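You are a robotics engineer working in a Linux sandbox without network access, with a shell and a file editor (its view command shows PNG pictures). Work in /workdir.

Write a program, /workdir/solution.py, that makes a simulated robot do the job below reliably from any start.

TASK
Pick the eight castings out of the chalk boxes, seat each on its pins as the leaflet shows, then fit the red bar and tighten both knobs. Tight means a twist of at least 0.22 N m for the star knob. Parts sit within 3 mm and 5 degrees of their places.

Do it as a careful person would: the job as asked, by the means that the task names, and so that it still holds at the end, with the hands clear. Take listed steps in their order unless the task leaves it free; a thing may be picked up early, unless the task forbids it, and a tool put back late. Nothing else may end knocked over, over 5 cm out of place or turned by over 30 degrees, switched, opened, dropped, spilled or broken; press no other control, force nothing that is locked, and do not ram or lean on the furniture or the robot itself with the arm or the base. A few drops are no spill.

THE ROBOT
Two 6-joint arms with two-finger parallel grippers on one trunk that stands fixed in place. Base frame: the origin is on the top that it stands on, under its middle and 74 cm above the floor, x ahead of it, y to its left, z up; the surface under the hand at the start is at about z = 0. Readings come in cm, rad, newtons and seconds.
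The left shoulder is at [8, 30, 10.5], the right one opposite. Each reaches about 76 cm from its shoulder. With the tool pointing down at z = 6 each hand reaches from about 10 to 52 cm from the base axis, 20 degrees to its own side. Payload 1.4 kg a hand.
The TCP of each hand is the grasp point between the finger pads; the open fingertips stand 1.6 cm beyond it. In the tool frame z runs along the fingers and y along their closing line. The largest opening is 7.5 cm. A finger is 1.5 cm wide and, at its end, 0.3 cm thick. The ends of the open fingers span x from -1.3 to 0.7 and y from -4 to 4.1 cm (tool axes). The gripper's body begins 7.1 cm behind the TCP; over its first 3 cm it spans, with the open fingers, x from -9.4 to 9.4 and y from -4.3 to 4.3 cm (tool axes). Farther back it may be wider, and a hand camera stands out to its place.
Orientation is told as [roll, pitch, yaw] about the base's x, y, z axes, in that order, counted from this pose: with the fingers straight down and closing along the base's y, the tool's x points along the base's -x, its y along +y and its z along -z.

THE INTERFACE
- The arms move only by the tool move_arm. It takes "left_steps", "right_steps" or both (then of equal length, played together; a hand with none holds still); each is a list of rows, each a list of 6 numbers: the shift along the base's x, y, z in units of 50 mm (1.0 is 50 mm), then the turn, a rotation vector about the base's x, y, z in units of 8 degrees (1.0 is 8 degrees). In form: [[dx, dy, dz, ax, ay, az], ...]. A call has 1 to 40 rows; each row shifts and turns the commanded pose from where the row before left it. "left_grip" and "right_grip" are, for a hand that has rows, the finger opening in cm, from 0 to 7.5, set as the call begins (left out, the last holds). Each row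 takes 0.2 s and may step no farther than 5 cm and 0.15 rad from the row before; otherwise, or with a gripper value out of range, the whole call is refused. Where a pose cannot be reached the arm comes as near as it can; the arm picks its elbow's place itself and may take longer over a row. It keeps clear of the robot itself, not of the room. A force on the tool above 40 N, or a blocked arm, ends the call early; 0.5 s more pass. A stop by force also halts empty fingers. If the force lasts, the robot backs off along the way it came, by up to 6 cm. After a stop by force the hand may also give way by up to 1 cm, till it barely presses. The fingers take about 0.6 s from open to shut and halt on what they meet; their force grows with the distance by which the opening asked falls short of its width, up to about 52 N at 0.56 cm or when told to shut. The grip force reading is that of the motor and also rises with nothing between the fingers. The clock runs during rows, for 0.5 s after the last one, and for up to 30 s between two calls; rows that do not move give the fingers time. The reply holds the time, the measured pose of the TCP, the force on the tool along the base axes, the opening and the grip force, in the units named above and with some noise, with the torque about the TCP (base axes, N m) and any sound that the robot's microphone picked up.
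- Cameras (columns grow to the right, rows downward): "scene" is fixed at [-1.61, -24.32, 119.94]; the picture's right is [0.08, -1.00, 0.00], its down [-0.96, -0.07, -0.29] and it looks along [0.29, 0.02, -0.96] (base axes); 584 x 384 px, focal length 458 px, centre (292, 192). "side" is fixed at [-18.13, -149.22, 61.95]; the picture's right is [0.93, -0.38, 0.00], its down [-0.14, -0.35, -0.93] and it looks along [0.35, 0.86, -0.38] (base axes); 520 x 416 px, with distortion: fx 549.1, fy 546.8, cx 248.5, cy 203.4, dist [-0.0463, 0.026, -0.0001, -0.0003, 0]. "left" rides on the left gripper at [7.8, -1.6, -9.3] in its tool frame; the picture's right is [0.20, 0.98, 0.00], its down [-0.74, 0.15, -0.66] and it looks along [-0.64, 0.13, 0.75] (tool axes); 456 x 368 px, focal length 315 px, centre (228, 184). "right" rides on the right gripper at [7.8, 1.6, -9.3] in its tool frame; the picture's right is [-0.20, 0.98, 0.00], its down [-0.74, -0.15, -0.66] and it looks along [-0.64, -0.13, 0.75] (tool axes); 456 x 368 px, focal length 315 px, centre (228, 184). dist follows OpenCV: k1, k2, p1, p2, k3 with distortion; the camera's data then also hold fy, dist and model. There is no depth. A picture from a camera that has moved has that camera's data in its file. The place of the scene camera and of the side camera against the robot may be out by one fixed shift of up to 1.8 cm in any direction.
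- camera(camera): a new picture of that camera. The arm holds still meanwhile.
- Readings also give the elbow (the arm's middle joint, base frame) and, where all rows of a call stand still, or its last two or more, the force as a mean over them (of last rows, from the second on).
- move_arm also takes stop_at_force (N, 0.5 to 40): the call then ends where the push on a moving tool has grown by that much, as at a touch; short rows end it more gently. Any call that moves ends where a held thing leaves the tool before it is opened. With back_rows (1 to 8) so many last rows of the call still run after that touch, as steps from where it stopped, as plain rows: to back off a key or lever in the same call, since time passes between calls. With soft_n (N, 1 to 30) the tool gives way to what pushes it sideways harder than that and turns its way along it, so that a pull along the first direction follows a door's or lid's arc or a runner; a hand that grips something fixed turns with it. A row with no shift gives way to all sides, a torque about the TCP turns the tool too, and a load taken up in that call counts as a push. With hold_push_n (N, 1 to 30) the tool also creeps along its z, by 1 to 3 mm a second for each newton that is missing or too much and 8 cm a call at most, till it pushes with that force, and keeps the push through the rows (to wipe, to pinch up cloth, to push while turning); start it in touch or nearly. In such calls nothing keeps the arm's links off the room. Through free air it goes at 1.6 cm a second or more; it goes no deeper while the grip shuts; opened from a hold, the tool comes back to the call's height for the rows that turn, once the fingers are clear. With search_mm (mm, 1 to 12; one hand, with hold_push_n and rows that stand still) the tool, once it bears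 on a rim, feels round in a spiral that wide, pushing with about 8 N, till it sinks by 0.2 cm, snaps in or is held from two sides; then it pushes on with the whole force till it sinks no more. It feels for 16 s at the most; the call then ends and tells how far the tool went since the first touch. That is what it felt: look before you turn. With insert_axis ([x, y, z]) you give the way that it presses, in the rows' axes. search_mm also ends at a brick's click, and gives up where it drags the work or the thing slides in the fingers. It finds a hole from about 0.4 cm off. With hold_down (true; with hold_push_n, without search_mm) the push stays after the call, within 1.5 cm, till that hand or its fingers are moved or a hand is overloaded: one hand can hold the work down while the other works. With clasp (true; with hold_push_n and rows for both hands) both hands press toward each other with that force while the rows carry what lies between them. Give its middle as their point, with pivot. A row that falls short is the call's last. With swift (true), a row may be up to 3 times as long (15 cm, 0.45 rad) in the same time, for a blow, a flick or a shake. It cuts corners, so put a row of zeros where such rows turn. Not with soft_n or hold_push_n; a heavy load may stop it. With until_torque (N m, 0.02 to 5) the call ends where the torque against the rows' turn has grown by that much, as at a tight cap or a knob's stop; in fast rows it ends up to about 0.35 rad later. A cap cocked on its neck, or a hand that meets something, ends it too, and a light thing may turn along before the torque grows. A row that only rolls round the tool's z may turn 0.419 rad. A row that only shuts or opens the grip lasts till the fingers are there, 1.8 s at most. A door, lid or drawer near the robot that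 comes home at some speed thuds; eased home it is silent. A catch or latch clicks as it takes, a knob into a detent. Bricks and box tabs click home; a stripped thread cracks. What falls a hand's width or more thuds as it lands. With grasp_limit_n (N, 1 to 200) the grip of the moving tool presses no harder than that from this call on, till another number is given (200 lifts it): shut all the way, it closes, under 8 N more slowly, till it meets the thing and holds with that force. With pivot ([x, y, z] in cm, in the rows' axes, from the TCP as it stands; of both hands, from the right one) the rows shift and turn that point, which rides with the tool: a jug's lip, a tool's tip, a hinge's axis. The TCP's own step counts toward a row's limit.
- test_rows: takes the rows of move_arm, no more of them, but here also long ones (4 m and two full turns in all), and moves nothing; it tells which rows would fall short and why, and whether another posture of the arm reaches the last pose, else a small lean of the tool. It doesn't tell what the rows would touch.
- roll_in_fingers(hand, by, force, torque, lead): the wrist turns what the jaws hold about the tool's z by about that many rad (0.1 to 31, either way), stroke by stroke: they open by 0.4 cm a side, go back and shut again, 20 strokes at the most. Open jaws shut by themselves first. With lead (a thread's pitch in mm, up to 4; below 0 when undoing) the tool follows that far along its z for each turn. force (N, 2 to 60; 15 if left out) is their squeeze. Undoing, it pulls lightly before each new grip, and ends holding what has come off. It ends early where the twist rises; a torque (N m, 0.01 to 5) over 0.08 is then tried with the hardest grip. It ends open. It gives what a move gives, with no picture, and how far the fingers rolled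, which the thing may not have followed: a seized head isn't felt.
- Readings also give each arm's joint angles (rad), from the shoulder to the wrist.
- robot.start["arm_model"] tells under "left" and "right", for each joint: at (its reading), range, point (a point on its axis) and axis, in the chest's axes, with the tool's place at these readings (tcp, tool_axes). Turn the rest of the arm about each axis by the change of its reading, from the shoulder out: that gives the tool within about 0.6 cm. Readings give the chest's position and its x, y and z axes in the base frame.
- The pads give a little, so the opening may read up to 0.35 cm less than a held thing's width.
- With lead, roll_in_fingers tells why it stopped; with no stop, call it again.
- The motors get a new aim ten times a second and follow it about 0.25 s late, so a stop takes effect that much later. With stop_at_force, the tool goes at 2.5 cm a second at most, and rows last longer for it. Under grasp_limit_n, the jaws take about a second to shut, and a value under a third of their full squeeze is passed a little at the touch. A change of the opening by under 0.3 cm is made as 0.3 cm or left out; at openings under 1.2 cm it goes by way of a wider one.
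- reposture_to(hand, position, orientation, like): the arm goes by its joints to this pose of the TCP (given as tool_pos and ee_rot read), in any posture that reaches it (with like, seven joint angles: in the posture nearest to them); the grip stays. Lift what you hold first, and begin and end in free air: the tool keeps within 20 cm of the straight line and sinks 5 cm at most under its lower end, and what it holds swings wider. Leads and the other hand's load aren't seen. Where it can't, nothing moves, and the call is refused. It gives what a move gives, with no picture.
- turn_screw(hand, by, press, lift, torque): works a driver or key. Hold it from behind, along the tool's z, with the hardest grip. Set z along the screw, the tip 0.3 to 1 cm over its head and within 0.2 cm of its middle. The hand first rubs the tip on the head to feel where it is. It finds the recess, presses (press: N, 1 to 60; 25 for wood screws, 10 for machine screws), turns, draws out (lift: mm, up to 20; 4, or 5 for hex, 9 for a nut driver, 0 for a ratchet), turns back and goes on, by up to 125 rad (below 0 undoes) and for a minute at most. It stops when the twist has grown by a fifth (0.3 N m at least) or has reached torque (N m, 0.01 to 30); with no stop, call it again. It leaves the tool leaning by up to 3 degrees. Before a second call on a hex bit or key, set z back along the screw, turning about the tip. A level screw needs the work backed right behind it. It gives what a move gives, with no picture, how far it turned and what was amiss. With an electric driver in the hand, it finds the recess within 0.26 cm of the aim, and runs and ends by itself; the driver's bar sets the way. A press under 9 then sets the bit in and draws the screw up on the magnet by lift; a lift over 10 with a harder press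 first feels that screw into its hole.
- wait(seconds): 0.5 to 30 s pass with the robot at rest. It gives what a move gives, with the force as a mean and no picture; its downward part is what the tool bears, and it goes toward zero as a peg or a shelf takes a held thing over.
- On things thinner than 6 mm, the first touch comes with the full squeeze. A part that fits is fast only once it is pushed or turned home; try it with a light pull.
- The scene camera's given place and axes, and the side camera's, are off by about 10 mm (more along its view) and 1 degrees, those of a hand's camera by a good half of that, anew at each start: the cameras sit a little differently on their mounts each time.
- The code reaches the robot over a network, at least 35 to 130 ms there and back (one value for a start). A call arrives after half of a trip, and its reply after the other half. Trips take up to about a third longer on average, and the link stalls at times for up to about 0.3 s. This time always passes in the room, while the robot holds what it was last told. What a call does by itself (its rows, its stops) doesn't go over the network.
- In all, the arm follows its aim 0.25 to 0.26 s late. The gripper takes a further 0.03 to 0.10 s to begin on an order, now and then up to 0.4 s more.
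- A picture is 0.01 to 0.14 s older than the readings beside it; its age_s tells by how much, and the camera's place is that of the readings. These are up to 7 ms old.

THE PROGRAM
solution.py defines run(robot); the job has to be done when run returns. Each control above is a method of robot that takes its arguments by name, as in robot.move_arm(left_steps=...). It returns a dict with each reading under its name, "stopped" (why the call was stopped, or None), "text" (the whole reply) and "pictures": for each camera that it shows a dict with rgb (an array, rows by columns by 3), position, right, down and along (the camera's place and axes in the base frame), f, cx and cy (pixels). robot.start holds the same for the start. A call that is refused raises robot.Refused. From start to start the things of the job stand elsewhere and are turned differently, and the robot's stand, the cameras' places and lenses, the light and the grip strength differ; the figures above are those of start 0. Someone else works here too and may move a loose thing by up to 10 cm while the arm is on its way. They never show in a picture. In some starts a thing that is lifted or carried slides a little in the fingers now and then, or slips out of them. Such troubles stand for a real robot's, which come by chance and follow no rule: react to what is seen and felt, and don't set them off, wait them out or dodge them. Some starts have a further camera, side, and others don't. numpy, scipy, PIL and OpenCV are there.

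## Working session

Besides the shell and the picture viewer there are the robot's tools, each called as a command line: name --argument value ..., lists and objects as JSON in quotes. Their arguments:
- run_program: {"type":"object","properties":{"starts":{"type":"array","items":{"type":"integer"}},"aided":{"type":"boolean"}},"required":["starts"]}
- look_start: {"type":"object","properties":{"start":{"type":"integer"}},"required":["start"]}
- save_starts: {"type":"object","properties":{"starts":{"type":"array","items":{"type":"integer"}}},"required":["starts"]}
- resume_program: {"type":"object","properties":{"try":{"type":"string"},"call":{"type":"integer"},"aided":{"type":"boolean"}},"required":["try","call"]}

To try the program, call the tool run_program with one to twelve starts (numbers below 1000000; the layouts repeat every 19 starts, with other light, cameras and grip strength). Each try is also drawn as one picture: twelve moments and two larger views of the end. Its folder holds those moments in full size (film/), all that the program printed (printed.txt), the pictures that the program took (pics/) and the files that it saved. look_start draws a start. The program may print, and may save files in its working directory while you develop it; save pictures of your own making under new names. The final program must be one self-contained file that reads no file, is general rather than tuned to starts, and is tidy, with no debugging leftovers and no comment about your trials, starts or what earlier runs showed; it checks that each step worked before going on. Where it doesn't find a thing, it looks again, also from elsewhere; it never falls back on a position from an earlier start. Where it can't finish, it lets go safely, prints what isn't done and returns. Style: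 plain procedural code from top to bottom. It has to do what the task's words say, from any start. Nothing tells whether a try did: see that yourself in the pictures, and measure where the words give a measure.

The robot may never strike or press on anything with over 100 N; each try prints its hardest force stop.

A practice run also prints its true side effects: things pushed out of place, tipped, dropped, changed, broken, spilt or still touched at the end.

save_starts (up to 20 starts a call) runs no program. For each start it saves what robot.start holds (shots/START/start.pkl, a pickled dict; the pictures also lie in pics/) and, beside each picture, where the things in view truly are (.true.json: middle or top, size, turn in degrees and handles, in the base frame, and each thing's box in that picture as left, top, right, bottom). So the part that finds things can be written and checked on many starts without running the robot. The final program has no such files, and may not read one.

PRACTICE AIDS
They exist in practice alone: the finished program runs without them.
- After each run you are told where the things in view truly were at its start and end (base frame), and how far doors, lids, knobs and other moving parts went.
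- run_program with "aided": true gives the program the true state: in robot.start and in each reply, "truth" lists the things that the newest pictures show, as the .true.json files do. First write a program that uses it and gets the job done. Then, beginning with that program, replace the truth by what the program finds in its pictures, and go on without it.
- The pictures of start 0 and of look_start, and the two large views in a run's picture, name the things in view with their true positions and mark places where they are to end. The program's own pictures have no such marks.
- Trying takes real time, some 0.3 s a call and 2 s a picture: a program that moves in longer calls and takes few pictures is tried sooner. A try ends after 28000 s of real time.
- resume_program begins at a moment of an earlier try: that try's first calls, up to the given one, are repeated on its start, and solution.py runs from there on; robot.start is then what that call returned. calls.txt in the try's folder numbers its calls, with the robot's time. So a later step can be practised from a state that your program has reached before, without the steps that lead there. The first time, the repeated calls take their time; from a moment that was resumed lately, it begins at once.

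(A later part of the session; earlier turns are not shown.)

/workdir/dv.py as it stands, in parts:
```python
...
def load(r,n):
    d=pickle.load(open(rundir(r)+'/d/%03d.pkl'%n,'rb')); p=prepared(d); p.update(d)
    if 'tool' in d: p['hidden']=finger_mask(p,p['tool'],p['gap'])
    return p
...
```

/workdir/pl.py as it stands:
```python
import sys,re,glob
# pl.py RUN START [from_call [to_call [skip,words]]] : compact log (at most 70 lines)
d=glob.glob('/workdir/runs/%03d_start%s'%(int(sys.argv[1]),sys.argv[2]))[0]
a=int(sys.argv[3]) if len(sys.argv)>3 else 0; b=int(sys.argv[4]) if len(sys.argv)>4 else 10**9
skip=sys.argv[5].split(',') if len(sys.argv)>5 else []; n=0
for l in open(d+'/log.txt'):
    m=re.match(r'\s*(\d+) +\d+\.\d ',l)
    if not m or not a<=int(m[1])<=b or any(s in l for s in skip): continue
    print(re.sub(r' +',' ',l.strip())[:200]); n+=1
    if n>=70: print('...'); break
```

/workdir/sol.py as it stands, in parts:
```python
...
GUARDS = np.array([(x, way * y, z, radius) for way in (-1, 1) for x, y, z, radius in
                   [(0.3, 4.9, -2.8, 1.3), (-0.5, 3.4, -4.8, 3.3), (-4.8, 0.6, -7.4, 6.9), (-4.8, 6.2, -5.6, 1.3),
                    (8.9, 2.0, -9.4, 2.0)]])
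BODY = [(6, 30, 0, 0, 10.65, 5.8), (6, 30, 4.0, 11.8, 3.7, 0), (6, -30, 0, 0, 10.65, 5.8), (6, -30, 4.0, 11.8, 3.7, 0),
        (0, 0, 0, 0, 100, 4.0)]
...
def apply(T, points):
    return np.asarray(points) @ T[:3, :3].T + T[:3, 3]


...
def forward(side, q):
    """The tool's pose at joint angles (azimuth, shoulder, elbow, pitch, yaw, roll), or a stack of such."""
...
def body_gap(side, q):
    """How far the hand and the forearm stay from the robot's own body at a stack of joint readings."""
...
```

```bash
cd /workdir && python pl.py 18 239 215 300 "move_arm" | cut -c1-220 | head -110
```

```text
215 435.7 drive l 1 err [-0.02 -0.1 -0.46] dq [-0.25 1.21 -0.49 0.29 0.17 0.08] F [2.9, -2.0, -0.4] Mz 0.02 gap 1.6
216 437.2 drive l 1 err [ 0.03 -0.12 -0.45] dq [ 0.06 1.23 -0.49 0.2 -0.44 0.06] F [3.2, -1.5, -1.2] Mz -0.03 gap 1.6
217 438.6 drive l 1 err [-0.06 -0.17 -0.47] dq [-0.34 1.05 -0.27 0.06 0.11 0.24] F [4.0, -1.1, 0.5] Mz -0.03 gap 1.6
218 438.6 look #57 <32.86 12.06 6.61 yaw 2.0 tilt 9.3>
218 438.6 match drop link 0.95 seen 0.70 d [ 0.09 -0.06 -0.02] [0. 0. 0.]
218 438.6 hold True [-0.09 -0.06 0.01] [ 0. -0. -0.] TRUE [32.7, 11.4, 6.0] y-90 t1
218 438.6 jig n 1160 0.98 [ 0.15 0.22 -0.16] [-0.17 -0.03 0.07]
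218 438.6 => <32.18 12.06 5.25 yaw 1.6 tilt 0.2>
218 438.6 lower left <32.18 12.06 5.25 yaw 1.6 tilt 0.2> 3.60
219 440.7 drive l 3 err [-0.03 -0.05 -0.14] dq [-0.11 0.53 -0.34 0.32 0.12 0.4 ] F [3.0, -1.0, -0.1] Mz -0.03 gap 1.6
220 442.6 drive l 3 err [0.1 0.19 0.11] dq [ 0.16 0.04 -0.33 0.36 0.26 -0.76] F [3.8, -2.9, 0.7] Mz 0.09 gap 1.6
221 444.7 drive l 4 err [-0.04 -0.14 -0.1 ] dq [-0.11 1.7 -1.85 1.76 -0.39 -0.46] F [1.7, 0.9, 9.4] Mz -0.05 gap 1.6
221 444.7 => True
221 444.7 => True
221 444.7 let_go left 2.70
222 447.0 fingers 2.7 gap 2.68 force 0.0
223 449.5 drive l 6 err [ 0.03 -0.05 -0.75] dq [-0.11 2.77 -1.82 1.44 -0.07 -0.76] F [-3.7, 1.7, -1.3] Mz 0.04 gap 2.68
223 449.5 check_off left drop link
224 450.7 fingers 7.5 gap 7.48 force 0.0
225 450.7 look #58 <33.58 11.95 6.82 yaw 0.6 tilt 12.4>
225 450.7 jig n 1068 0.98 [-0.02 0.42 0.06] [-0.16 0.09 0.04]
225 450.7 match drop link 0.92 seen 1.00 d [ 0.03 -0.38 -0.06] [-0.01 -0.01 -0.1 ]
225 450.7 TRUE [32.7, 11.4, 2.8] y-90 t0
225 450.7 => True
225 450.7 CHECKPOINT install far caliper bracket
225 450.7 find far caliper bracket
225 450.7 plan far caliper bracket <7.85 -14.16 0.00 yaw 148.0 tilt 0.0> {side=left grip=72 spot=None turn=0.00 spare=2.00} lean -8 cost 3.5
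226 455.1 drive l 14 err [ 0.43 -0.45 -0.42] dq [ 1.31 1.65 -1.05 -0.3 -2.51 -1.71] F [-0.9, 5.6, -2.0] Mz -0.07 gap 7.48
227 455.1 look #59 <7.72 -14.70 9.45 yaw 10.6 tilt 12.5>
227 455.1 recognise far caliper bracket [ 7.85 -14.16 1.5 ] 12
227 455.1 match far caliper bracket 0.99 seen 0.97 d [ 0.07 0.19 -0.44] [-0.05 0.07 0.22]
227 455.1 match far caliper bracket 0.64 seen 0.97 d [ 0.03 -0.22 0.97] [0.04 0.02 0.21]
227 455.1 match near caliper bracket 0.64 seen 0.97 d [-0.03 0.2 0.13] [0.03 0.01 0.22]
227 455.1 match near caliper bracket 0.70 seen 1.00 d [ 0.11 -0.01 -0.42] [0.03 0.1 0.16]
227 455.1 match near caliper bracket 0.64 seen 0.97 d [-0.02 -0.2 0.12] [ 0.01 -0.03 0.21]
227 455.1 match near steering arm 0.58 seen 0.96 d [0.17 0.21 0.51] [-0.16 -0.04 -0.36]
227 455.1 match wishbone 0.55 seen 0.98 d [-0.34 -0.58 -0.26] [-0.06 -0.27 0.85]
227 455.1 match near steering arm 0.64 seen 0.95 d [-0.07 0.1 0.55] [0.04 0.04 0.01]
227 455.1 match wishbone 0.53 seen 0.96 d [ 0.21 -0.59 0.39] [ 0.06 -0.21 0.84]
227 455.1 match near hub carrier 0.52 seen 1.00 d [-0.07 0.07 -0.81] [-0.05 -0.07 0.09]
227 455.1 match near caliper bracket 0.64 seen 0.96 d [0.01 0.03 0.6 ] [-0.06 0.08 0.17]
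227 455.1 match far caliper bracket 0.62 seen 0.67 d [-0. -0. 2.39] [0.03 0.14 0.03]
227 455.1 => True
227 455.1 => True
228 455.1 scene #60
228 455.1 plan far caliper bracket <9.23 -14.60 0.09 yaw 149.6 tilt 0.0> {side=left grip=14 spot=<19.00 42.00 0.00 yaw 135.0 tilt 0.0> turn=0.00 spare=2.00} lean 8 cost 0.0
228 455.1 pick left far caliper bracket 14 2.00
229 457.4 TEXT left hand out of reach, approached as far as the arm can: row 1 (row 1: the arm would meet the robot's body; short by 0.4 cm and 0.017 rad)
229 457.4 drive l 8 err [-1.7 -0.64 1.68] dq [ 5.91 1.05 -1.44 7.52 -19.07 34.66] F [-2.0, 4.3, -0.7] Mz 0.05 gap 7.48
229 457.4 => False
229 457.4 note_setback far caliper bracket {side=left grip=14 spot=<19.00 42.00 0.00 yaw 135.0 tilt 0.0> turn=0.00 spare=2.00}
229 457.4 find far caliper bracket
229 457.4 plan far caliper bracket <9.23 -14.60 0.09 yaw 149.6 tilt 0.0> {side=right grip=122 spot=None turn=0.00 spare=2.00} lean -8 cost 4.0
230 458.6 fingers 7.5 gap 7.5 force 0.0
231 465.5 drive l 24 err [-0.4 -0.36 -0.54] dq [ 0.46 -3.03 4.46 -3.29 -0.18 -0.73] F [1.6, 1.8, 1.6] Mz 0.06 gap 7.48
232 466.4 reposture_to
235 479.1 drive r 27 err [-0.19 0.19 0.07] dq [-0.08 0.25 -0.44 0.06 0.83 0.18] F [1.4, 1.5, 2.0] Mz -0.04 gap 7.5
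236 479.1 look #61 <10.26 -16.17 9.80 yaw 127.7 tilt 0.9>
236 479.1 recognise far caliper bracket [ 9.23 -14.6 1.59] 12
236 479.1 match far caliper bracket 0.99 seen 1.00 d [-0.28 -0.38 0.46] [-0.23 0.1 0.47]
236 479.1 match near steering arm 0.62 seen 1.00 d [0.13 0.27 0.4 ] [-0.02 0.03 0.13]
236 479.1 match near caliper bracket 0.66 seen 1.00 d [-0.06 -0.56 -0.07] [-0.19 0.04 0.43]
236 479.1 match far caliper bracket 0.65 seen 1.00 d [0.06 0.48 0.47] [ 0.23 -0.01 0.44]
236 479.1 match near caliper bracket 0.65 seen 1.00 d [-0.06 0.52 0.48] [ 0.12 -0.12 0.44]
236 479.1 match near caliper bracket 0.66 seen 1.00 d [ 0.4 -0.27 -0.1 ] [-0.13 -0.13 0.45]
236 479.1 match near hub carrier 0.54 seen 1.00 d [-0.06 -0.01 -1.19] [ 0.02 -0.12 0.19]
236 479.1 match near caliper bracket 0.52 seen 0.90 d [ 0.01 -0.08 -2.21] [0.08 0.11 0.22]
236 479.1 match wishbone 0.58 seen 0.71 d [-0.03 0.16 0.38] [0.09 0.17 0.34]
236 479.1 match near steering arm 0.54 seen 0.80 d [ 0.01 -0.14 0.53] [-0.06 -0.01 0.05]
236 479.1 => True
...
```

```bash
cd /workdir && grep -n "def \|dq" hooks.py | head -50; grep -aE "TEXT|reposture|STOPPED" runs/018_start230/log.txt | cut -c1-230 | head -30; grep -aE "drive l" runs/018_start230/log.txt | sed 's/  */ /g' | awk '$1>330 && $1<420' | cut -c1-150
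```

```text
7:def _p(*a): print('%4d %6.1f'%(_S['calls'],_S['t']),'  '*_S['depth']+' '.join(str(x) for x in a),flush=True,file=_out)
8:def _fmt(x):
20:def _trace(name,enter=True):
23:    def g(*a,**k):
32:    def __init__(s,r): s.r=r; s.start=r.start; s.Refused=r.Refused
33:    def __getattr__(s,n):
35:        def g(**k):
48:def drive(job,arm,path,rest=2,touching=False,**k):
51:    _p('drive',s[0],len(path),'err',e,'dq',np.degrees(arm['q']-path[-1]),'F',_S['last'][s+'_wrist_force'],'Mz',_S['last'][s+'_torque'][2],'gap',arm['gap'])
55:def look(job,arm):
60:def scene_picture(job):
65:def match_near(pic,model,T,*a,**k):
72:def learn(job,pic,place,fit):
77:def survey(job,pic):
80:def calibrate(job,arm,n):
83:def plan_move(job,name,*a,**k):
87:def set_fingers(job,arm,opening,*a,**k):
90:def _true(m): return ' '.join('%s y%d t%d'%(t['centre'],t['yaw'],t['tilt']) for t in _S.get('truth',[]) if t['name']==_TN[m['name']])
92:def check_hold(job,arm,pic):
95:def check_off(job,arm,name):
98:def locate(job,model,pics,target):
102:def _checkpoint(name):
105:    def g(job,*a,**k):
111:def resumed(robot,path):
114:def load_job(robot,path):
119:def run(robot):
  49  142.6   TEXT right hand out of reach, approached as far as the arm can: row 19 (row 19: the arm would meet the robot's body; short by 0.4 cm and 0.122 rad)
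  51  148.7   reposture_to
  56  163.9   TEXT left hand out of reach, approached as far as the arm can: row 32 (row 32: the arm would meet the robot's body; short by 0.8 cm and 0.0 rad)
  58  170.8   reposture_to
 265  539.1   STOPPED stopped in row 6 (right hand): the held thing left the tool; the commanded pose is now the measured one
 265  539.1   TEXT stopped in row 6 (right hand): the held thing left the tool; the commanded pose is now the measured one
 270  549.7   reposture_to
 341  686.3   STOPPED stopped in row 6 (right hand): the held thing left the tool; the commanded pose is now the measured one
 341  686.3   TEXT stopped in row 6 (right hand): the held thing left the tool; the commanded pose is now the measured one
 346  694.3   reposture_to
 365  730.3   STOPPED stopped in row 8 (right hand): the held thing left the tool; the commanded pose is now the measured one
 365  730.3   TEXT stopped in row 8 (right hand): the held thing left the tool; the commanded pose is now the measured one
 370  738.5   reposture_to
 413  817.1   TEXT left hand out of reach, approached as far as the arm can: row 1 (row 1: the arm can't take that pose from this posture; short by 1.6 cm and 0.087 rad)
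 415  819.7   STOPPED stopped in row 4 (left hand): the force on the tool passed its limit at 40 N (the readings are from after the stop); the commanded pose is now the measured one
 415  819.7   TEXT stopped in row 4 (left hand): the force on the tool passed its limit at 40 N (the readings are from after the stop); the commanded pose is now the measured one
 417  822.9   reposture_to
 529 1124.5   STOPPED stopped in row 34 (right hand): the torque grew by the amount asked; the commanded pose is now the measured one
 529 1124.5   TEXT stopped in row 34 (right hand): the torque grew by the amount asked; the commanded pose is now the measured one
 548 1151.9   reposture_to
 650 1424.0   STOPPED stopped in row 33 (right hand): the torque grew by the amount asked; the commanded pose is now the measured one
 650 1424.0   TEXT stopped in row 33 (right hand): the torque grew by the amount asked; the commanded pose is now the measured one
 665 1444.1 reposture_to
 395 791.4 drive l 22 err [ 0.99 -0.82 1.03] dq [ 1.68 1.96 -5.37 1.65 -1.72 -1.3 ] F [-0.4, 4.9, -2.4] Mz -0.06 gap 7.45
 409 814.0 drive l 15 err [ 1.7 -0.74 1.24] dq [ -0. 11.07 -23.58 12.2 0.36 0.41] F [1.3, -0.7, 1.8] Mz 0.04 gap 7.45
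 413 817.1 drive l 12 err [ 0.91 -1.22 2.76] dq [ -2.25 24.6 -56.32 43.8 7.25 7.84] F [-3.1, 0.8, 0.7] Mz 0.09 gap 5.47
 415 819.7 drive l 8 err [-1.45 0.62 -5.96] dq [ -0.1 15.4 -17.83 15.86 0. -0.32] F [-0.4, 0.6, 1.0] Mz 0.03 gap 7.45
 416 822.1 drive l 6 err [ 0.05 0.04 -0.2 ] dq [ 0.11 0.46 -0.35 0.25 -0.06 0.22] F [7.0, -2.9, 2.9] Mz -0.04 gap 7.45
```

```bash
cd /workdir && grep -a -c "" runs/018_start230/calls.txt; sed -n '408,418p' runs/018_start230/calls.txt | cut -c1-900; for s in 228 230 233 234 235 236 237 238 239 242 243 246; do echo "== $s"; grep -aE "TEXT" runs/018_start$s/log.txt | grep -av "torque grew\|held thing left" | sed 's/  */ /g' | cut -c1-200 | head -12; done
```

```text
666
408 809.9 s move_arm
409 814.0 s move_arm
410 814.1 s camera
411 814.5 s camera
412 816.3 s move_arm
413 817.1 s move_arm
414 818.4 s move_arm
415 819.7 s move_arm
416 822.1 s move_arm
417 822.9 s reposture_to
418 823.6 s move_arm
== 228
== 230
 49 142.6 TEXT right hand out of reach, approached as far as the arm can: row 19 (row 19: the arm would meet the robot's body; short by 0.4 cm and 0.122 rad)
 56 163.9 TEXT left hand out of reach, approached as far as the arm can: row 32 (row 32: the arm would meet the robot's body; short by 0.8 cm and 0.0 rad)
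 413 817.1 TEXT left hand out of reach, approached as far as the arm can: row 1 (row 1: the arm can't take that pose from this posture; short by 1.6 cm and 0.087 rad)
 415 819.7 TEXT stopped in row 4 (left hand): the force on the tool passed its limit at 40 N (the readings are from after the stop); the commanded pose is now the measured one
== 233
== 234
== 235
== 236
== 237
== 238
== 239
 229 457.4 TEXT left hand out of reach, approached as far as the arm can: row 1 (row 1: the arm would meet the robot's body; short by 0.4 cm and 0.017 rad)
 238 482.4 TEXT right hand out of reach, approached as far as the arm can: row 6 (row 6: the arm would meet the robot's body; short by 0.8 cm and 0.087 rad)
 247 499.4 TEXT right hand out of reach, approached as far as the arm can: row 1 (row 1: the arm would meet the robot's body; short by 0.5 cm and 0.017 rad)
 248 500.2 TEXT right hand out of reach, approached as far as the arm can: row 1 (row 1: the arm would meet the robot's body; short by 0.5 cm and 0.017 rad)
 251 503.1 TEXT right hand out of reach, approached as far as the arm can: row 5 (row 5: the arm would meet the robot's body; short by 0.6 cm and 0.0 rad)
 252 504.0 TEXT right hand out of reach, approached as far as the arm can: row 1 (row 1: the arm would meet the robot's body; short by 0.7 cm and 0.017 rad)
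 262 533.5 TEXT left hand out of reach, approached as far as the arm can: row 28 (row 28: the arm would meet the robot's body; short by 0.4 cm and 0.017 rad)
 272 561.6 TEXT right hand out of reach, approached as far as the arm can: row 4 (row 4: the arm would meet the robot's body; short by 0.4 cm and 0.0 rad)
 273 562.5 TEXT right hand out of reach, approached as far as the arm can: row 1 (row 1: the arm would meet the robot's body; short by 0.6 cm and 0.017 rad)
 276 564.9 TEXT right hand out of reach, approached as far as the arm can: row 3 (row 3: the arm would meet the robot's body; short by 0.4 cm and 0.0 rad)
 277 565.8 TEXT right hand out of reach, approached as far as the arm can: row 1 (row 1: the arm would meet the robot's body; short by 0.5 cm and 0.017 rad)
 280 570.7 TEXT right hand out of reach, approached as far as the arm can: row 5 (row 5: the arm would meet the robot's body; short by 0.3 cm and 0.07 rad)
== 242
== 243
== 246
 322 660.3 TEXT left hand out of reach, approached as far as the arm can: row 1 (row 1: the arm can't take that pose from this posture; short by 0.0 cm and 0.052 rad)
```

```bash
cd /workdir && grep -aE "drive l|reposture" runs/018_start230/log.txt | sed 's/  */ /g' | awk '$1>50 && $1<470' | cut -c1-150 | head -50; cat hooks.py | sed -n 30,54p
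```

```text
 51 148.7 reposture_to
 56 163.9 drive l 31 err [ 0.67 0.12 -0.29] dq [ 1.03 -0.06 0.84 -0.89 -0.25 -1.4 ] F [-0.6, 5.3, -0.8] Mz -0.04 gap 7.51
 57 170.0 drive l 24 err [-0.38 -1.19 -0.31] dq [ 0.03 -2.89 3.67 -0.77 -0.63 0.41] F [2.4, 2.5, 1.5] Mz 0.03 gap 7.51
 58 170.8 reposture_to
 87 231.0 drive l 17 err [ 0.15 0.01 -0.24] dq [-0.03 0.09 0.41 -0.73 0.24 -0.07] F [-3.7, 2.0, -0.7] Mz 0.05 gap 7.51
 89 234.0 drive l 5 err [-0.31 0.3 -0.22] dq [ 0.32 -0.48 1.16 -0.1 -0.13 -0.42] F [2.5, -1.2, 0.4] Mz 0.08 gap 7.51
 92 238.0 drive l 7 err [ 0.08 0.01 -0. ] dq [-0.02 0.13 -0.22 0.01 0.08 -0.36] F [-4.6, 2.4, -0.5] Mz -0.03 gap 7.51
 94 240.1 drive l 4 err [ 0.16 -0.08 0.09] dq [ 0.01 0.13 -0.43 0.01 -0.12 0.09] F [0.4, 0.2, 2.1] Mz -0.01 gap 7.51
 97 243.1 drive l 3 err [ 0.11 -0.05 -0.08] dq [-0. 0.06 0.07 -0.37 0. 0.18] F [0.6, 0.3, 1.3] Mz 0.01 gap 3.71
 99 246.2 drive l 5 err [-0.24 0.17 -0.42] dq [ 0.13 0.37 0.36 0.21 -0.08 -0.31] F [-0.7, 0.8, -2.5] Mz -0.01 gap 1.56
 100 251.2 drive l 19 err [ 0.07 -0.22 -0.06] dq [-0.1 0.4 -0.34 -0.18 -0.02 -0.01] F [3.1, -3.4, 0.1] Mz -0.07 gap 1.56
 102 253.4 drive l 5 err [ 0.05 -0.07 0.16] dq [-0.04 -0.15 -0.23 0.15 0.1 0.05] F [-1.1, 0.5, 0.8] Mz -0.04 gap 1.56
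 103 255.4 drive l 4 err [ 0. -0.09 0.07] dq [-0.2 -0.13 -0.01 -0.14 0.18 -0.09] F [-0.7, -1.0, 2.1] Mz 0.02 gap 1.56
 105 259.1 drive l 6 err [-0.01 0.05 -0.04] dq [ 0.07 0.34 -0.32 0.46 -0.06 0.13] F [0.7, 0.2, -1.5] Mz -0.03 gap 3.57
 106 264.4 drive l 20 err [-0. -0.15 0.01] dq [-0.03 -0.57 0.61 -0.4 -0.2 -0.28] F [0.3, 0.1, -2.9] Mz 0.05 gap 3.57
 249 502.4 drive l 14 err [-0.03 0.05 -0.02] dq [-0.12 -0.04 0.1 -0.3 0.17 -0.48] F [4.3, -3.7, -2.1] Mz -0.01 gap 3.57
 270 549.7 reposture_to
 273 566.6 drive l 38 err [ 0.72 -0.03 0.44] dq [ 0.89 1.31 -1.85 1.09 1.01 -1.02] F [2.7, -2.2, 1.7] Mz 0.04 gap 7.45
 275 569.8 drive l 10 err [ 0.31 -0.09 -0.13] dq [ 0.39 1.95 -1. 0.85 -0.07 -1.99] F [-1.0, 1.2, -1.1] Mz -0.08 gap 7.45
 277 573.0 drive l 10 err [0.54 0.19 0.18] dq [ 2. 0.69 -0.81 0.62 -0.8 -2.29] F [0.4, -1.3, 1.3] Mz -0.03 gap 7.45
 279 577.1 drive l 9 err [0.45 0.11 0.09] dq [ 1.37 0.96 -0.83 0.57 -0.42 -1.59] F [-0.2, -0.8, 1.2] Mz -0.03 gap 7.45
 282 590.4 drive l 18 err [ 1.15 -0.09 0.6 ] dq [-1.77 0.83 -2.07 0.69 -0.37 1.43] F [-0.9, -2.7, -1.2] Mz 0.04 gap 7.45
 346 694.3 reposture_to
 370 738.5 reposture_to
 395 791.4 drive l 22 err [ 0.99 -0.82 1.03] dq [ 1.68 1.96 -5.37 1.65 -1.72 -1.3 ] F [-0.4, 4.9, -2.4] Mz -0.06 gap 7.45
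 409 814.0 drive l 15 err [ 1.7 -0.74 1.24] dq [ -0. 11.07 -23.58 12.2 0.36 0.41] F [1.3, -0.7, 1.8] Mz 0.04 gap 7.45
 413 817.1 drive l 12 err [ 0.91 -1.22 2.76] dq [ -2.25 24.6 -56.32 43.8 7.25 7.84] F [-3.1, 0.8, 0.7] Mz 0.09 gap 5.47
 415 819.7 drive l 8 err [-1.45 0.62 -5.96] dq [ -0.1 15.4 -17.83 15.86 0. -0.32] F [-0.4, 0.6, 1.0] Mz 0.03 gap 7.45
 416 822.1 drive l 6 err [ 0.05 0.04 -0.2 ] dq [ 0.11 0.46 -0.35 0.25 -0.06 0.22] F [7.0, -2.9, 2.9] Mz -0.04 gap 7.45
 417 822.9 reposture_to
 422 828.9 drive l 9 err [-0.25 -0.18 0.54] dq [-0.38 -1.53 1.76 -1.08 0.51 0.33] F [-0.7, 0.1, 1.7] Mz 0.11 gap 5.75
 424 831.0 drive l 4 err [-0.06 0.13 0.33] dq [ 0.06 -1.2 1.67 -1.06 0.04 -0.4 ] F [-6.9, 3.2, -1.0] Mz 0.08 gap 5.75
 425 832.3 drive l 1 err [-0.04 -0.08 -0.03] dq [-0.06 0.09 -0.12 0.08 -0.04 0.33] F [-5.8, 2.0, -0.9] Mz -0.02 gap 5.75
 427 834.4 drive l 4 err [ 0.07 -0.01 0.16] dq [-0.03 0.21 -0.77 0.53 0.18 0.05] F [-7.1, 3.9, -0.6] Mz -0.08 gap 5.75
 428 835.8 drive l 1 err [-0.24 0.05 -0.41] dq [-0.04 0.02 0.63 -0.04 0.02 0.1 ] F [7.6, -1.9, 0.5] Mz 0.0 gap 5.75
 429 837.1 drive l 1 err [ 0.2 -0.14 0.19] dq [-0.03 0.1 -0.37 -0.31 -0.07 0.04] F [-0.9, 0.9, -1.5] Mz 0.02 gap 5.75
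 432 842.9 drive l 6 err [ 0.06 -0.17 -0.32] dq [-0.15 0.44 -0.07 -0.32 0.01 -0.22] F [6.9, -3.2, 0.3] Mz 0.04 gap 3.6
 433 849.3 drive l 26 err [-0.03 0.3 -0.14] dq [ 0.25 -0.42 0.49 0.16 -0.18 -0.07] F [2.2, -2.7, 0.3] Mz -0.06 gap 3.6
 435 852.1 drive l 7 err [-0.3 0.47 -0.4 ] dq [-0.21 -0.39 1.01 0.03 0.07 0. ] F [-2.0, 2.7, -0.4] Mz 0.02 gap 3.6
 436 854.0 drive l 4 err [-0.05 0.03 -0.03] dq [-0.07 -0.26 0.44 -0.48 -0. -0.04] F [-2.0, 2.5, 0.3] Mz 0.09 gap 3.6
 438 857.5 drive l 7 err [-0.1 0.07 -0.09] dq [-0.05 -0.23 0.4 -0.23 -0.09 0.19] F [1.4, -0.5, -2.1] Mz -0.04 gap 5.58
 439 863.7 drive l 23 err [-0.07 0.02 -0.13] dq [ 0.34 -0.06 0.37 -0.26 -0.33 -0.09] F [-0.7, -4.0, -3.2] Mz -0.06 gap 5.58
    globals()[name]=g
class _Robot:
    def __init__(s,r): s.r=r; s.start=r.start; s.Refused=r.Refused
    def __getattr__(s,n):
        f=getattr(s.r,n)
        def g(**k):
            r=f(**k); _S['calls']+=1
            if 'time_s' in r: _S['t']=r['time_s']
            if r.get('stopped'): _p('STOPPED',r['stopped'])
            if n not in('move_arm','camera'): _p(n)
            elif n=='move_arm':
                ex=[l for l in r['text'].split('\n') if l and not l.startswith(('left_','right_','time_s','chest','left joints','right joints','stops so far'))]
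                if ex: _p('TEXT',' | '.join(ex)[:400])
            _S['last']=r
            if 'truth' in r and n=='camera': _S['truth']=r['truth']
            return r
        return g
_drive=drive
def drive(job,arm,path,rest=2,touching=False,**k):
    q0=arm['q'].copy(); r=_drive(job,arm,path,rest,touching,**k); s=arm['side']
    e=tool_of(job,arm)[:3,3]-pose_at(job['belief'],s,path[-1])[:3,3]
    _p('drive',s[0],len(path),'err',e,'dq',np.degrees(arm['q']-path[-1]),'F',_S['last'][s+'_wrist_force'],'Mz',_S['last'][s+'_torque'][2],'gap',arm['gap'])
    _S.setdefault('moves',[]).append((s,q0,np.array(path),arm['q'].copy(),arm['command'].copy(),touching))
    return r
_look=look
```

```bash
cd /workdir && python pl.py 18 239 236 295 "match,look,recognise,=> True" | cut -c1-200 | head -90
```

```text
237 479.1 scene #62
237 479.1 plan far caliper bracket <9.56 -14.58 0.12 yaw 150.0 tilt 0.0> {side=right grip=4 spot=None turn=0.00 spare=2.00} lean 8 cost 0.0
237 479.1 pick right far caliper bracket 4 2.00
238 482.4 TEXT right hand out of reach, approached as far as the arm can: row 6 (row 6: the arm would meet the robot's body; short by 0.8 cm and 0.087 rad)
238 482.4 drive r 7 err [-0.22 -0.76 1.42] dq [ 2.23 0.15 -3.06 3.59 -3. -11.6 ] F [-0.8, 2.4, 1.2] Mz -0.03 gap 7.5
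238 482.4 => False
238 482.4 note_setback far caliper bracket {side=right grip=4 spot=None turn=0.00 spare=2.00}
238 482.4 find far caliper bracket
238 482.4 plan far caliper bracket <9.56 -14.58 0.12 yaw 150.0 tilt 0.0> {side=right grip=5 spot=None turn=0.00 spare=2.00} lean 16 cost 0.2
239 484.6 drive r 4 err [-0.2 0.18 -0.25] dq [-0.09 -1.12 0.99 -1.24 0.93 0.86] F [0.3, -0.9, -1.9] Mz -0.07 gap 7.5
240 485.4 reposture_to
243 486.3 scene #64
243 486.3 plan far caliper bracket <9.76 -14.66 0.07 yaw 149.8 tilt 0.0> {side=right grip=14 spot=<19.00 -12.00 0.00 yaw -75.0 tilt 0.0> turn=0.00 spare=2.00} lean 8 cost 0.0
243 486.3 pick right far caliper bracket 14 2.00
245 498.2 drive r 25 err [ 0.1 -0.19 -0.14] dq [ 0.26 0.07 0.23 0.26 -0.73 -1.3 ] F [-1.0, 1.4, 0.9] Mz 0.0 gap 7.5
247 499.4 TEXT right hand out of reach, approached as far as the arm can: row 1 (row 1: the arm would meet the robot's body; short by 0.5 cm and 0.017 rad)
247 499.4 drive r 3 err [ 0.06 -0.49 1.91] dq [-0.02 -1.61 -3.61 5.81 -0.75 -0.33] F [0.2, -0.3, 0.8] Mz 0.02 gap 7.5
248 500.2 TEXT right hand out of reach, approached as far as the arm can: row 1 (row 1: the arm would meet the robot's body; short by 0.5 cm and 0.017 rad)
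248 500.2 drive r 2 err [ 0.05 -0.49 1.9 ] dq [ 0.02 -1.62 -3.58 5.79 -0.74 -0.36] F [0.4, -0.1, 2.0] Mz 0.04 gap 7.5
250 501.5 fingers 6.5 gap 6.5 force 0.0
250 501.5 take right far caliper bracket <-0.58 -0.68 2.02 yaw 180.0 tilt 8.0> 4.50 2.00
251 503.1 TEXT right hand out of reach, approached as far as the arm can: row 5 (row 5: the arm would meet the robot's body; short by 0.6 cm and 0.0 rad)
251 503.1 drive r 5 err [ 0.09 -0.19 1.14] dq [ 0.02 -0.54 -2.48 4.01 -0.47 -1.39] F [-0.8, 0.7, 0.7] Mz -0.04 gap 6.5
252 504.0 TEXT right hand out of reach, approached as far as the arm can: row 1 (row 1: the arm would meet the robot's body; short by 0.7 cm and 0.017 rad)
252 504.0 drive r 2 err [ 0.11 -0.13 1.11] dq [ 0.1 -0.49 -2.45 3.84 -0.54 -1.46] F [-1.1, -0.1, 2.0] Mz -0.02 gap 6.5
253 506.0 drive r 4 err [-0.02 -0.32 -0.28] dq [-0.41 0.63 0.29 0.21 0.06 0.54] F [1.1, -0.9, -1.4] Mz 0.03 gap 6.5
253 506.0 => False
253 506.0 => False
253 506.0 note_setback far caliper bracket {side=right grip=14 spot=<19.00 -12.00 0.00 yaw -75.0 tilt 0.0> turn=0.00 spare=2.00}
253 506.0 find far caliper bracket
253 506.0 plan far caliper bracket <9.36 -14.21 0.01 yaw 149.6 tilt 0.0> {side=right grip=4 spot=None turn=0.00 spare=2.00} lean 8 cost 0.0
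254 507.4 fingers 7.5 gap 7.5 force 0.1
256 518.1 drive r 24 err [-0.29 -0.07 -0.08] dq [ 2.2 -0.57 0.71 -0.49 -1.25 -2.08] F [0.8, 2.2, 1.2] Mz -0.05 gap 7.5
257 519.0 reposture_to
260 519.8 scene #68
260 519.8 plan far caliper bracket <9.75 -14.85 0.07 yaw 149.6 tilt 0.0> {side=left grip=13 spot=<19.00 42.00 0.00 yaw 105.0 tilt 0.0> turn=0.00 spare=2.00} lean 0 cost 0.1
260 519.8 pick left far caliper bracket 13 2.00
261 527.3 drive r 24 err [-0.59 0.4 0.11] dq [ 0.15 -0.44 0.24 1.05 -1.46 -0.64] F [-1.0, 3.6, -3.0] Mz 0.04 gap 7.5
262 533.5 TEXT left hand out of reach, approached as far as the arm can: row 28 (row 28: the arm would meet the robot's body; short by 0.4 cm and 0.017 rad)
262 533.5 drive l 25 err [ 0.06 -0.08 0.08] dq [ 0.51 -0.33 0.56 -0.52 -1.14 0.35] F [-0.8, 6.2, -1.5] Mz 0.02 gap 7.48
262 533.5 => False
262 533.5 note_setback far caliper bracket {side=left grip=13 spot=<19.00 42.00 0.00 yaw 105.0 tilt 0.0> turn=0.00 spare=2.00}
262 533.5 find far caliper bracket
262 533.5 plan far caliper bracket <9.75 -14.85 0.07 yaw 149.6 tilt 0.0> {side=right grip=4 spot=None turn=0.00 spare=2.00} lean 8 cost 0.0
263 540.4 drive l 25 err [-0.6 0.68 -0.66] dq [-0.13 0.84 0.27 -0.81 2.95 -0.84] F [2.8, 2.6, 1.7] Mz -0.01 gap 7.48
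264 541.2 reposture_to
266 548.2 drive r 24 err [-0.02 0.17 0.26] dq [ 0.06 0.2 -0.74 0.41 0.12 0.28] F [1.2, 2.1, 2.1] Mz -0.05 gap 7.5
268 548.2 scene #70
268 548.2 plan far caliper bracket <9.60 -14.69 0.06 yaw 149.9 tilt 0.0> {side=right grip=14 spot=<19.00 -12.00 0.00 yaw -75.0 tilt 0.0> turn=0.00 spare=2.00} lean 8 cost 0.0
268 548.2 pick right far caliper bracket 14 2.00
270 559.9 drive r 25 err [0.09 0.01 0.05] dq [-0.05 0.01 -0.15 0.11 -0.23 -0.24] F [0.2, 1.8, 1.9] Mz 0.04 gap 7.5
272 561.6 TEXT right hand out of reach, approached as far as the arm can: row 4 (row 4: the arm would meet the robot's body; short by 0.4 cm and 0.0 rad)
272 561.6 drive r 3 err [-0.16 -0.11 0.45] dq [ 0.42 -0.59 -0.72 1.43 -0.02 -0.2 ] F [0.1, -0.8, 2.4] Mz 0.03 gap 7.5
273 562.5 TEXT right hand out of reach, approached as far as the arm can: row 1 (row 1: the arm would meet the robot's body; short by 0.6 cm and 0.017 rad)
273 562.5 drive r 1 err [-0.13 -0.01 0.44] dq [ 0.32 -0.45 -0.76 1.18 0.07 -0.08] F [0.6, 0.4, 1.3] Mz 0.04 gap 7.5
275 563.7 fingers 6.5 gap 6.5 force 0.0
275 563.7 take right far caliper bracket <-0.58 -0.68 2.02 yaw 180.0 tilt 8.0> 4.50 2.01
276 564.9 TEXT right hand out of reach, approached as far as the arm can: row 3 (row 3: the arm would meet the robot's body; short by 0.4 cm and 0.0 rad)
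276 564.9 drive r 3 err [-0.13 0.15 0.64] dq [ 0.42 0.7 -1.97 2.28 0.21 -0.8 ] F [-1.0, 1.4, 1.8] Mz -0.01 gap 6.5
277 565.8 TEXT right hand out of reach, approached as far as the arm can: row 1 (row 1: the arm would meet the robot's body; short by 0.5 cm and 0.017 rad)
277 565.8 drive r 1 err [-0.1 0.26 0.64] dq [ 0.48 0.76 -2.02 2.06 0.18 -0.83] F [-1.4, 0.8, 1.7] Mz 0.01 gap 6.5
278 567.9 drive r 4 err [-0.01 0.04 -0.31] dq [-0. 0.56 0.38 -0.66 0.06 0.1 ] F [1.8, -0.3, -2.7] Mz 0.05 gap 6.5
278 567.9 => False
278 567.9 => False
278 567.9 note_setback far caliper bracket {side=right grip=14 spot=<19.00 -12.00 0.00 yaw -75.0 tilt 0.0> turn=0.00 spare=2.00}
278 567.9 find far caliper bracket
278 567.9 plan far caliper bracket <9.25 -14.24 -0.01 yaw 149.6 tilt 0.0> {side=right grip=4 spot=None turn=0.00 spare=2.00} lean 8 cost 0.0
279 569.0 fingers 7.5 gap 7.5 force 0.0
280 570.7 TEXT right hand out of reach, approached as far as the arm can: row 5 (row 5: the arm would meet the robot's body; short by 0.3 cm and 0.07 rad)
280 570.7 drive r 24 err [-2.58 1.25 -3.94] dq [ -13.66 1.02 7.67 -6.44 -6.25 -152.97] F [0.4, -1.0, -1.9] Mz -0.04 gap 7.5
...
```

```bash
cd /workdir && ls runs/018_start239/d/*.pkl | head -30; cat t7.py | head -20; cat t_plan.py; cat t_rand.py
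```

```text
runs/018_start239/d/001.pkl
runs/018_start239/d/002.pkl
runs/018_start239/d/003.pkl
runs/018_start239/d/004.pkl
runs/018_start239/d/005.pkl
runs/018_start239/d/006.pkl
runs/018_start239/d/007.pkl
runs/018_start239/d/008.pkl
runs/018_start239/d/009.pkl
runs/018_start239/d/010.pkl
runs/018_start239/d/011.pkl
runs/018_start239/d/012.pkl
runs/018_start239/d/013.pkl
runs/018_start239/d/014.pkl
runs/018_start239/d/015.pkl
runs/018_start239/d/016.pkl
runs/018_start239/d/017.pkl
runs/018_start239/d/018.pkl
runs/018_start239/d/019.pkl
runs/018_start239/d/020.pkl
runs/018_start239/d/021.pkl
runs/018_start239/d/022.pkl
runs/018_start239/d/023.pkl
runs/018_start239/d/024.pkl
runs/018_start239/d/025.pkl
runs/018_start239/d/026.pkl
runs/018_start239/d/027.pkl
runs/018_start239/d/028.pkl
runs/018_start239/d/029.pkl
runs/018_start239/d/030.pkl
from sol import *
import pickle,glob
np.set_printoptions(precision=2,suppress=True,linewidth=200)
def getjob(path):
    import sol
    saved=pickle.load(open(path,'rb')); sol.new_arm=lambda start,side: saved['arms'][side]
    class R: start=None
    job=new_job(R); job.update(saved); draw_maps(job); return job
if __name__=='__main__':
    job=getjob('runs/007_start7/d/job_28.pkl'); name='far steering arm'; m=job['models'][name]
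    draw_maps(job,name); print(job['places'][name])
    for s in SIDES:
        t=table_costs(job,s,m,job['places'][name]); f=nest_costs(job,s,m)[0]
        print(s,np.isfinite(t).sum(),np.isfinite(f).sum(),np.flatnonzero(np.isfinite(f)),np.flatnonzero(np.isfinite(t)))
    print(len(free_spots(job,m)))
    from vis import save
    save('a',(np.dstack([job['bare']*200,job['wide map'].clip(0,5)*50,job['bare']*200]))[::-1,::-1].astype(np.uint8))
import sol
from sol import *
import pickle,time,truth,sys
from t_app import TN
from vis import save,grid
np.set_printoptions(precision=2,suppress=True,linewidth=170)
sol.note_bare_table=lambda *a:None; sol.scene_picture=lambda job:None
M={n:casting_model(n) for n in NESTS}; M['red bar']=bar_model(); M['left knob']=knob_model('left knob',1); M['right knob']=knob_model('right knob',-1)
JY={0:(32,-25),1:(31,-26),2:(31,-25),3:(32,9),4:(32,-5),5:(27,20),6:(27,-9),7:(32,5),8:(31,-15),9:(32,25),10:(32.3,-25),11:(27,14),12:(32,25),13:(32,19),14:(32,-25),15:(32,-5),16:(27,21),17:(27,29),18:(32,-16)}
JIG=jig_model()
def setup(s):
    T=truth.things(s); job=dict(models=M,belief=np.zeros(29),places={},leaflet=None); job['jig seen']=True; job["jig"]=JIG
    p=prepared(pickle.load(open(f'shots/{s}/start.pkl','rb'))['pictures']['scene'])
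    job['belief'][:4]=*JY[s],0,1.2
    job['leaflet']=np.array([[JY[s][0]+24,JY[s][1]-21],[JY[s][0]+24,JY[s][1]+21]],float)
    l=spot_leaflet(p,jig_of(job['belief']))
    if l is not None and norm(l[0]-l[1])>36: job['leaflet']=l
    job['bare']=np.zeros(MAP[1],bool); job['bare'][140:380,200:640]=True
    for n in NESTS:
        x=[t for t in T if t['name']==TN[n]]
        if not x: continue
        b=M[n]['bosses']; mid=((b[:,:2]+b[:,2:3]).max(0)+(b[:,:2]-b[:,2:3]).min(0))/2
        job['places'][n]=flat(*x[0]['centre'][:2],(x[0]['yaw']+90)*DEG)@shift(*-mid)
    x=[t for t in T if 'bar' in t['name']][0]; job['places']['red bar']=flat(*x['centre'][:2],x['yaw']*DEG)
    for n,x in zip(('right knob','left knob'),sorted([t for t in T if 'knob' in t['name']],key=lambda t:t['centre'][1])): job['places'][n]=flat(*x['centre'][:2],x['yaw']*DEG)
    return job
for s in ([int(a) for a in sys.argv[1:]] or range(19)) if __name__=='__main__' else []:
    job=setup(s); out=[]; t=time.time()
    for n in M:
        if n not in job['places']: out.append('?'); continue
        o=''
        for k in range(4):
            p=plan_move(job,n)
            if p is None: o+='FAIL(%s %s)'%(n,job['places'][n][:2,3]); break
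            g=p['grip']; o+=p['side'][0].upper()+'%d/%.1f'%(M[n]['leans'][g]/DEG,abs(M[n]['costs'][g]-(abs(M[n]['leans'][g]-6*DEG)/.35)**2))
            room=[leeway(job,p['side'],(U@M[n]['grips'][g])[None])[0] for U in (job['places'][n],p['spot'] if p['spot'] is not None else jig_of(job['belief'])@M[n]['nest']@turn(z=p['turn']))]
            if min(room)<0.01: o+='!%.3f,%.3f'%tuple(room)
            if p['spot'] is None: break
            job['places'][n]=p['spot']; o+='>'
        out.append(o); job['places'][n]=jig_of(job['belief'])@M[n]['nest']
    print(s,round(time.time()-t),' '.join(out),flush=True)
import os; os.environ['OMP_NUM_THREADS']=os.environ['OPENBLAS_NUM_THREADS']='1'
import sys
from t_plan import *
cv2.setNumThreads(1)
out=[]
for seed in range(int(sys.argv[1]),int(sys.argv[2])):
    rng=np.random.default_rng(seed); s=seed%19; job=setup(s); jy=job['belief'][1]
    for m in M.values():
        for k in m['setbacks']: m['setbacks'][k][:]=0
    old=job['places']; job['places']={'red bar':old['red bar']}
    for n in M:
        if n=='red bar': continue
        draw_maps(job); hm=cv2.dilate(job['close map'],cv2.getStructuringElement(cv2.MORPH_ELLIPSE,(11,11)))
        raise_map(hm,at_height(np.concatenate([grid_of((4.5,.1),(12.3,.1))+BASE[x] for x in SIDES]),2.))
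        while True:
            T=flat(rng.uniform(0,64),jy+rng.choice([-1,1])*rng.uniform(10,55),rng.uniform(-np.pi,np.pi))
            d=[norm(T[:2,3]-BASE[x]) for x in SIDES]
            if 17<min(d)<60 and clearance(hm,T[None],M[n]['relief'][::7]*[1,1,0])[0]>-.1 and not(T[0,3]>job['leaflet'][:,0].min() and job['leaflet'][0,1]<T[1,3]<job['leaflet'][1,1]): break
        job['places'][n]=T
    job['bare'][:]=False; job['bare'][int((0-MAP[0][0])/MAP_CELL):380,int((jy-60-MAP[0][1])/MAP_CELL):int((jy+60-MAP[0][1])/MAP_CELL)]=True
    left=[]
    for step in (list(NESTS),['red bar'],['left knob','right knob']):
      done=set()
      for rnd,n in [(0,n) for n in step]+[(1,n) for n in step]:
        if n in done: continue
        T0=job['places'][n]; o='ok'
        for k in range(5):
            p=plan_move(job,n) or plan_move(job,n,LEAST_SPARE)
            if p is None: o='FAIL'; break
            if p['spare']<2: o='cramped'
            if p['spot'] is None: break
            job['places'][n]=p['spot']
        else: o='LOOP'
        out.append((seed,n,o,k,T0,dict(job['places']) if o in('FAIL','LOOP') else None,rnd))
        if o!='ok': print(seed,n,o,rnd,k,T0[:2,3],int(yaw_of(T0)/DEG),'jig',job['belief'][:2],flush=True)
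        if o in('ok','cramped') or rnd: job['places'][n]=jig_of(job['belief'])@M[n]['nest']; done.add(n)
    pickle.dump(out,open('rand.pkl','wb'))
print('end',len(out))
```

```bash
cd /workdir && sed -n 98,135p hooks.py; ls runs/018_start239/d/ | grep -v "^[0-9]" | head -30; ls runs/018_start239 | head
```

```text
def locate(job,model,pics,target):
    r=_lc(job,model,pics,target); _p('pics',pics[0].get('n'),'found',borne_out(model,pics,r),apply(r,(model['relief'].max(0)+model['relief'].min(0))/2),int(tilt_of(r)/DEG),'TRUE',_true(model))
    with open('d/located.pkl','ab') as o: _pk.dump(dict(name=model['name'],pics=[p.get('n') for p in pics],T=r,target=target,places=dict(job['places']),done=set(job['done']),belief=job['belief'].copy(),leaflet=job['leaflet'],bare=job['bare'].copy(),truth=_S.get('truth'),call=_S['calls']),o)
    return r
def _checkpoint(name):
    f=globals().get(name)
    if f is None: return
    def g(job,*a,**k):
        _pk.dump({x:v for x,v in job.items() if x not in('robot','models','outlines','jig','body','close map','wide map')},open('d/job_%d.pkl'%_S['calls'],'wb'))
        _p('CHECKPOINT',name,*[_fmt(x) for x in a]); return f(job,*a,**k)
    globals()[name]=g
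for _n in ('find','pick','seat','set_down','line_up','recognise','lower','start_thread','draw_tight','check_bar_end','view_bar_end','check_off','tighten','note_setback','take','let_go','recover','set_upright','locate','plan_righting'): _trace(_n)
for _n in ('load_casting','install'): _checkpoint(_n)
def resumed(robot,path):
    job=new_job.__wrapped__(robot,path) if hasattr(new_job,'__wrapped__') else None
    return job
def load_job(robot,path):
    saved=_pk.load(open(path,'rb')); global new_arm
    keep=new_arm; new_arm=lambda start,side: saved['arms'][side]
    job=new_job(robot); new_arm=keep; job.update(saved); [a.setdefault('in_step',True) for a in job['arms'].values()]; draw_maps(job); _S['calls']=int(path.split('_')[-1][:-4]); return job
_run=run
def run(robot):
    t=_tm.time()
    try: (globals().get('experiment') or _run)(_Robot(robot))
    except Exception: print(_tb.format_exc()[-700:]); _p(_tb.format_exc())
    _pk.dump(_S.get('moves'),open('d/moves.pkl','wb')); _p('END real',round(_tm.time()-t),'cpu',round(_tm.process_time()))
    _out.close()
fits.pkl
job_110.pkl
job_149.pkl
job_225.pkl
job_23.pkl
job_338.pkl
job_402.pkl
job_446.pkl
job_475.pkl
job_504.pkl
job_546.pkl
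job_634.pkl
job_838.pkl
located.pkl
moves.pkl
calls.txt
d
film
film.png
log.txt
pics
printed.txt
solution.py
```

```bash
cd /workdir && cat > t_body.py <<'EOF'
from sol import *
import pickle,glob,re,os
np.set_printoptions(precision=2,suppress=True,linewidth=200)
def detail(side,q):
    tool=forward(side,q); balls=apply(tool,GUARDS[:,:3]); out=[]
    for b,(x,y,*half,r) in enumerate(BODY):
        beyond=abs(balls-[x,y,0])-half
        g=norm(np.maximum(beyond,0),axis=-1)+np.minimum(beyond.max(-1),0)-r-GUARDS[:,3]
        out.append((g.min(),b,int(g.argmin())%5))
    g=min(out); full=body_gap(side,q[None])[0]
    return (round(full,2),'body',g[1],'ball',g[2]) if full>g[0]-1e-6 else (round(full,2),'forearm')
ok=[]
for d in sorted(glob.glob('runs/01[3-9]_start*')):
    if not os.path.exists(d+'/d/moves.pkl'): continue
    mv=pickle.load(open(d+'/d/moves.pkl','rb'))
    if not mv: continue
    k=0; pend=None
    for l in open(d+'/log.txt',errors='ignore'):
        if 'TEXT' in l and "robot's body" in l: pend=l
        m=re.match(r'\s*(\d+) +\d+\.\d +drive ',l)
        if m:
            s,q0,path,q,cmd,t=mv[k]; k+=1
            if pend:
                g=body_gap(s,path)
                print(d[5:],m[1],s[0],len(path),'at end',detail(s,q),'path min',detail(s,path[g.argmin()]),g.argmin(),re.search(r'row \d+ .*',pend)[0].split(';')[-1][:32], forward(s,q)[:3,3])
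            else: ok.append((body_gap(s,cmd[None])[0],detail(s,cmd),d[5:],m[1]))
            pend=None
ok.sort(key=lambda e:e[0]); 
for e in ok[:25]: print('ok',e[1:])
EOF
python t_body.py | cut -c1-200 | head -80
```

```text
018_start230 49 r 24 at end (np.float64(3.0), 'body', 4, 'ball', 2) path min (np.float64(0.56), 'body', 2, 'ball', 4) 8  short by 0.4 cm and 0.122 rad) [  2.89 -15.22   7.55]
018_start230 56 l 31 at end (np.float64(2.99), 'forearm') path min (np.float64(2.48), 'forearm') 30  short by 0.8 cm and 0.0 rad) [  6.07 -13.37   6.43]
018_start239 229 l 8 at end (np.float64(2.96), 'body', 2, 'ball', 1) path min (np.float64(0.92), 'forearm') 7  short by 0.4 cm and 0.017 rad) [  6.53 -15.17   8.2 ]
018_start239 238 r 7 at end (np.float64(2.76), 'body', 2, 'ball', 1) path min (np.float64(2.6), 'body', 2, 'ball', 0) 1  short by 0.8 cm and 0.087 rad) [ 11.19 -16.55   7.57]
018_start239 247 r 3 at end (np.float64(2.12), 'body', 4, 'ball', 4) path min (np.float64(1.81), 'body', 4, 'ball', 4) 2  short by 0.5 cm and 0.017 rad) [ 10.08 -15.24   6.04]
018_start239 248 r 2 at end (np.float64(2.12), 'body', 4, 'ball', 4) path min (np.float64(1.81), 'body', 4, 'ball', 4) 1  short by 0.5 cm and 0.017 rad) [ 10.07 -15.24   6.03]
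018_start239 251 r 5 at end (np.float64(1.35), 'body', 3, 'ball', 0) path min (np.float64(0.13), 'body', 3, 'ball', 0) 4  short by 0.6 cm and 0.0 rad) [ 10.23 -15.12   3.24]
018_start239 252 r 2 at end (np.float64(1.31), 'body', 3, 'ball', 0) path min (np.float64(0.13), 'body', 3, 'ball', 0) 1  short by 0.7 cm and 0.017 rad) [ 10.25 -15.07   3.21]
018_start239 262 l 25 at end (np.float64(1.56), 'body', 2, 'ball', 3) path min (np.float64(1.4), 'body', 2, 'ball', 3) 24  short by 0.4 cm and 0.017 rad) [  9.99 -15.34   6.64]
018_start239 272 r 3 at end (np.float64(1.86), 'body', 4, 'ball', 4) path min (np.float64(1.81), 'body', 4, 'ball', 4) 2  short by 0.4 cm and 0.0 rad) [  9.88 -14.86   4.56]
018_start239 273 r 1 at end (np.float64(1.8), 'body', 4, 'ball', 4) path min (np.float64(1.81), 'body', 4, 'ball', 4) 0  short by 0.6 cm and 0.017 rad) [  9.92 -14.76   4.54]
018_start239 276 r 3 at end (np.float64(0.87), 'body', 3, 'ball', 0) path min (np.float64(0.14), 'body', 3, 'ball', 0) 2  short by 0.4 cm and 0.0 rad) [  9.93 -14.79   2.74]
018_start239 277 r 1 at end (np.float64(0.85), 'body', 3, 'ball', 0) path min (np.float64(0.14), 'body', 3, 'ball', 0) 0  short by 0.5 cm and 0.017 rad) [  9.97 -14.68   2.74]
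018_start239 280 r 24 at end (np.float64(2.83), 'body', 2, 'ball', 3) path min (np.float64(0.62), 'body', 2, 'ball', 4) 11  short by 0.3 cm and 0.07 rad) [  8.43 -14.92   5.88]
018_start239 290 r 29 at end (np.float64(2.93), 'body', 2, 'ball', 1) path min (np.float64(2.61), 'body', 2, 'ball', 1) 28  short by 0.5 cm and 0.052 rad) [ 11.34 -16.03   6.6 ]
ok ((np.float64(-0.69), 'body', 3, 'ball', 0), '015_start211', '58')
ok ((np.float64(-0.53), 'body', 3, 'ball', 0), '014_start109', '152')
ok ((np.float64(-0.5), 'body', 3, 'ball', 0), '018_start242', '171')
ok ((np.float64(-0.26), 'body', 3, 'ball', 0), '018_start230', '69')
ok ((np.float64(-0.24), 'body', 3, 'ball', 1), '018_start239', '302')
ok ((np.float64(0.01), 'body', 3, 'ball', 0), '013_start101', '648')
ok ((np.float64(0.26), 'body', 3, 'ball', 0), '013_start48', '137')
ok ((np.float64(0.27), 'body', 1, 'ball', 2), '013_start101', '135')
ok ((np.float64(0.28), 'body', 3, 'ball', 2), '014_start106', '219')
ok ((np.float64(0.3), 'body', 1, 'ball', 2), '018_start234', '111')
ok ((np.float64(0.3), 'body', 1, 'ball', 2), '013_start44', '107')
ok ((np.float64(0.35), 'body', 3, 'ball', 0), '013_start44', '291')
ok ((np.float64(0.4), 'body', 3, 'ball', 0), '014_start105', '289')
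ok ((np.float64(0.43), 'body', 2, 'ball', 4), '018_start230', '66')
ok ((np.float64(0.45), 'body', 3, 'ball', 0), '013_start44', '292')
ok ((np.float64(0.46), 'body', 3, 'ball', 0), '018_start238', '151')
ok ((np.float64(0.46), 'body', 3, 'ball', 0), '018_start234', '281')
ok ((np.float64(0.49), 'body', 4, 'ball', 2), '013_start101', '343')
ok ((np.float64(0.51), 'body', 3, 'ball', 2), '014_start106', '221')
ok ((np.float64(0.57), 'body', 3, 'ball', 0), '013_start105', '171')
ok ((np.float64(0.57), 'body', 0, 'ball', 1), '018_start233', '700')
ok ((np.float64(0.6), 'body', 0, 'ball', 1), '014_start100', '387')
ok ((np.float64(0.61), 'body', 4, 'ball', 1), '015_start225', '116')
ok ((np.float64(0.61), 'body', 0, 'ball', 1), '015_start214', '509')
ok ((np.float64(0.62), 'body', 4, 'ball', 2), '013_start101', '341')
```

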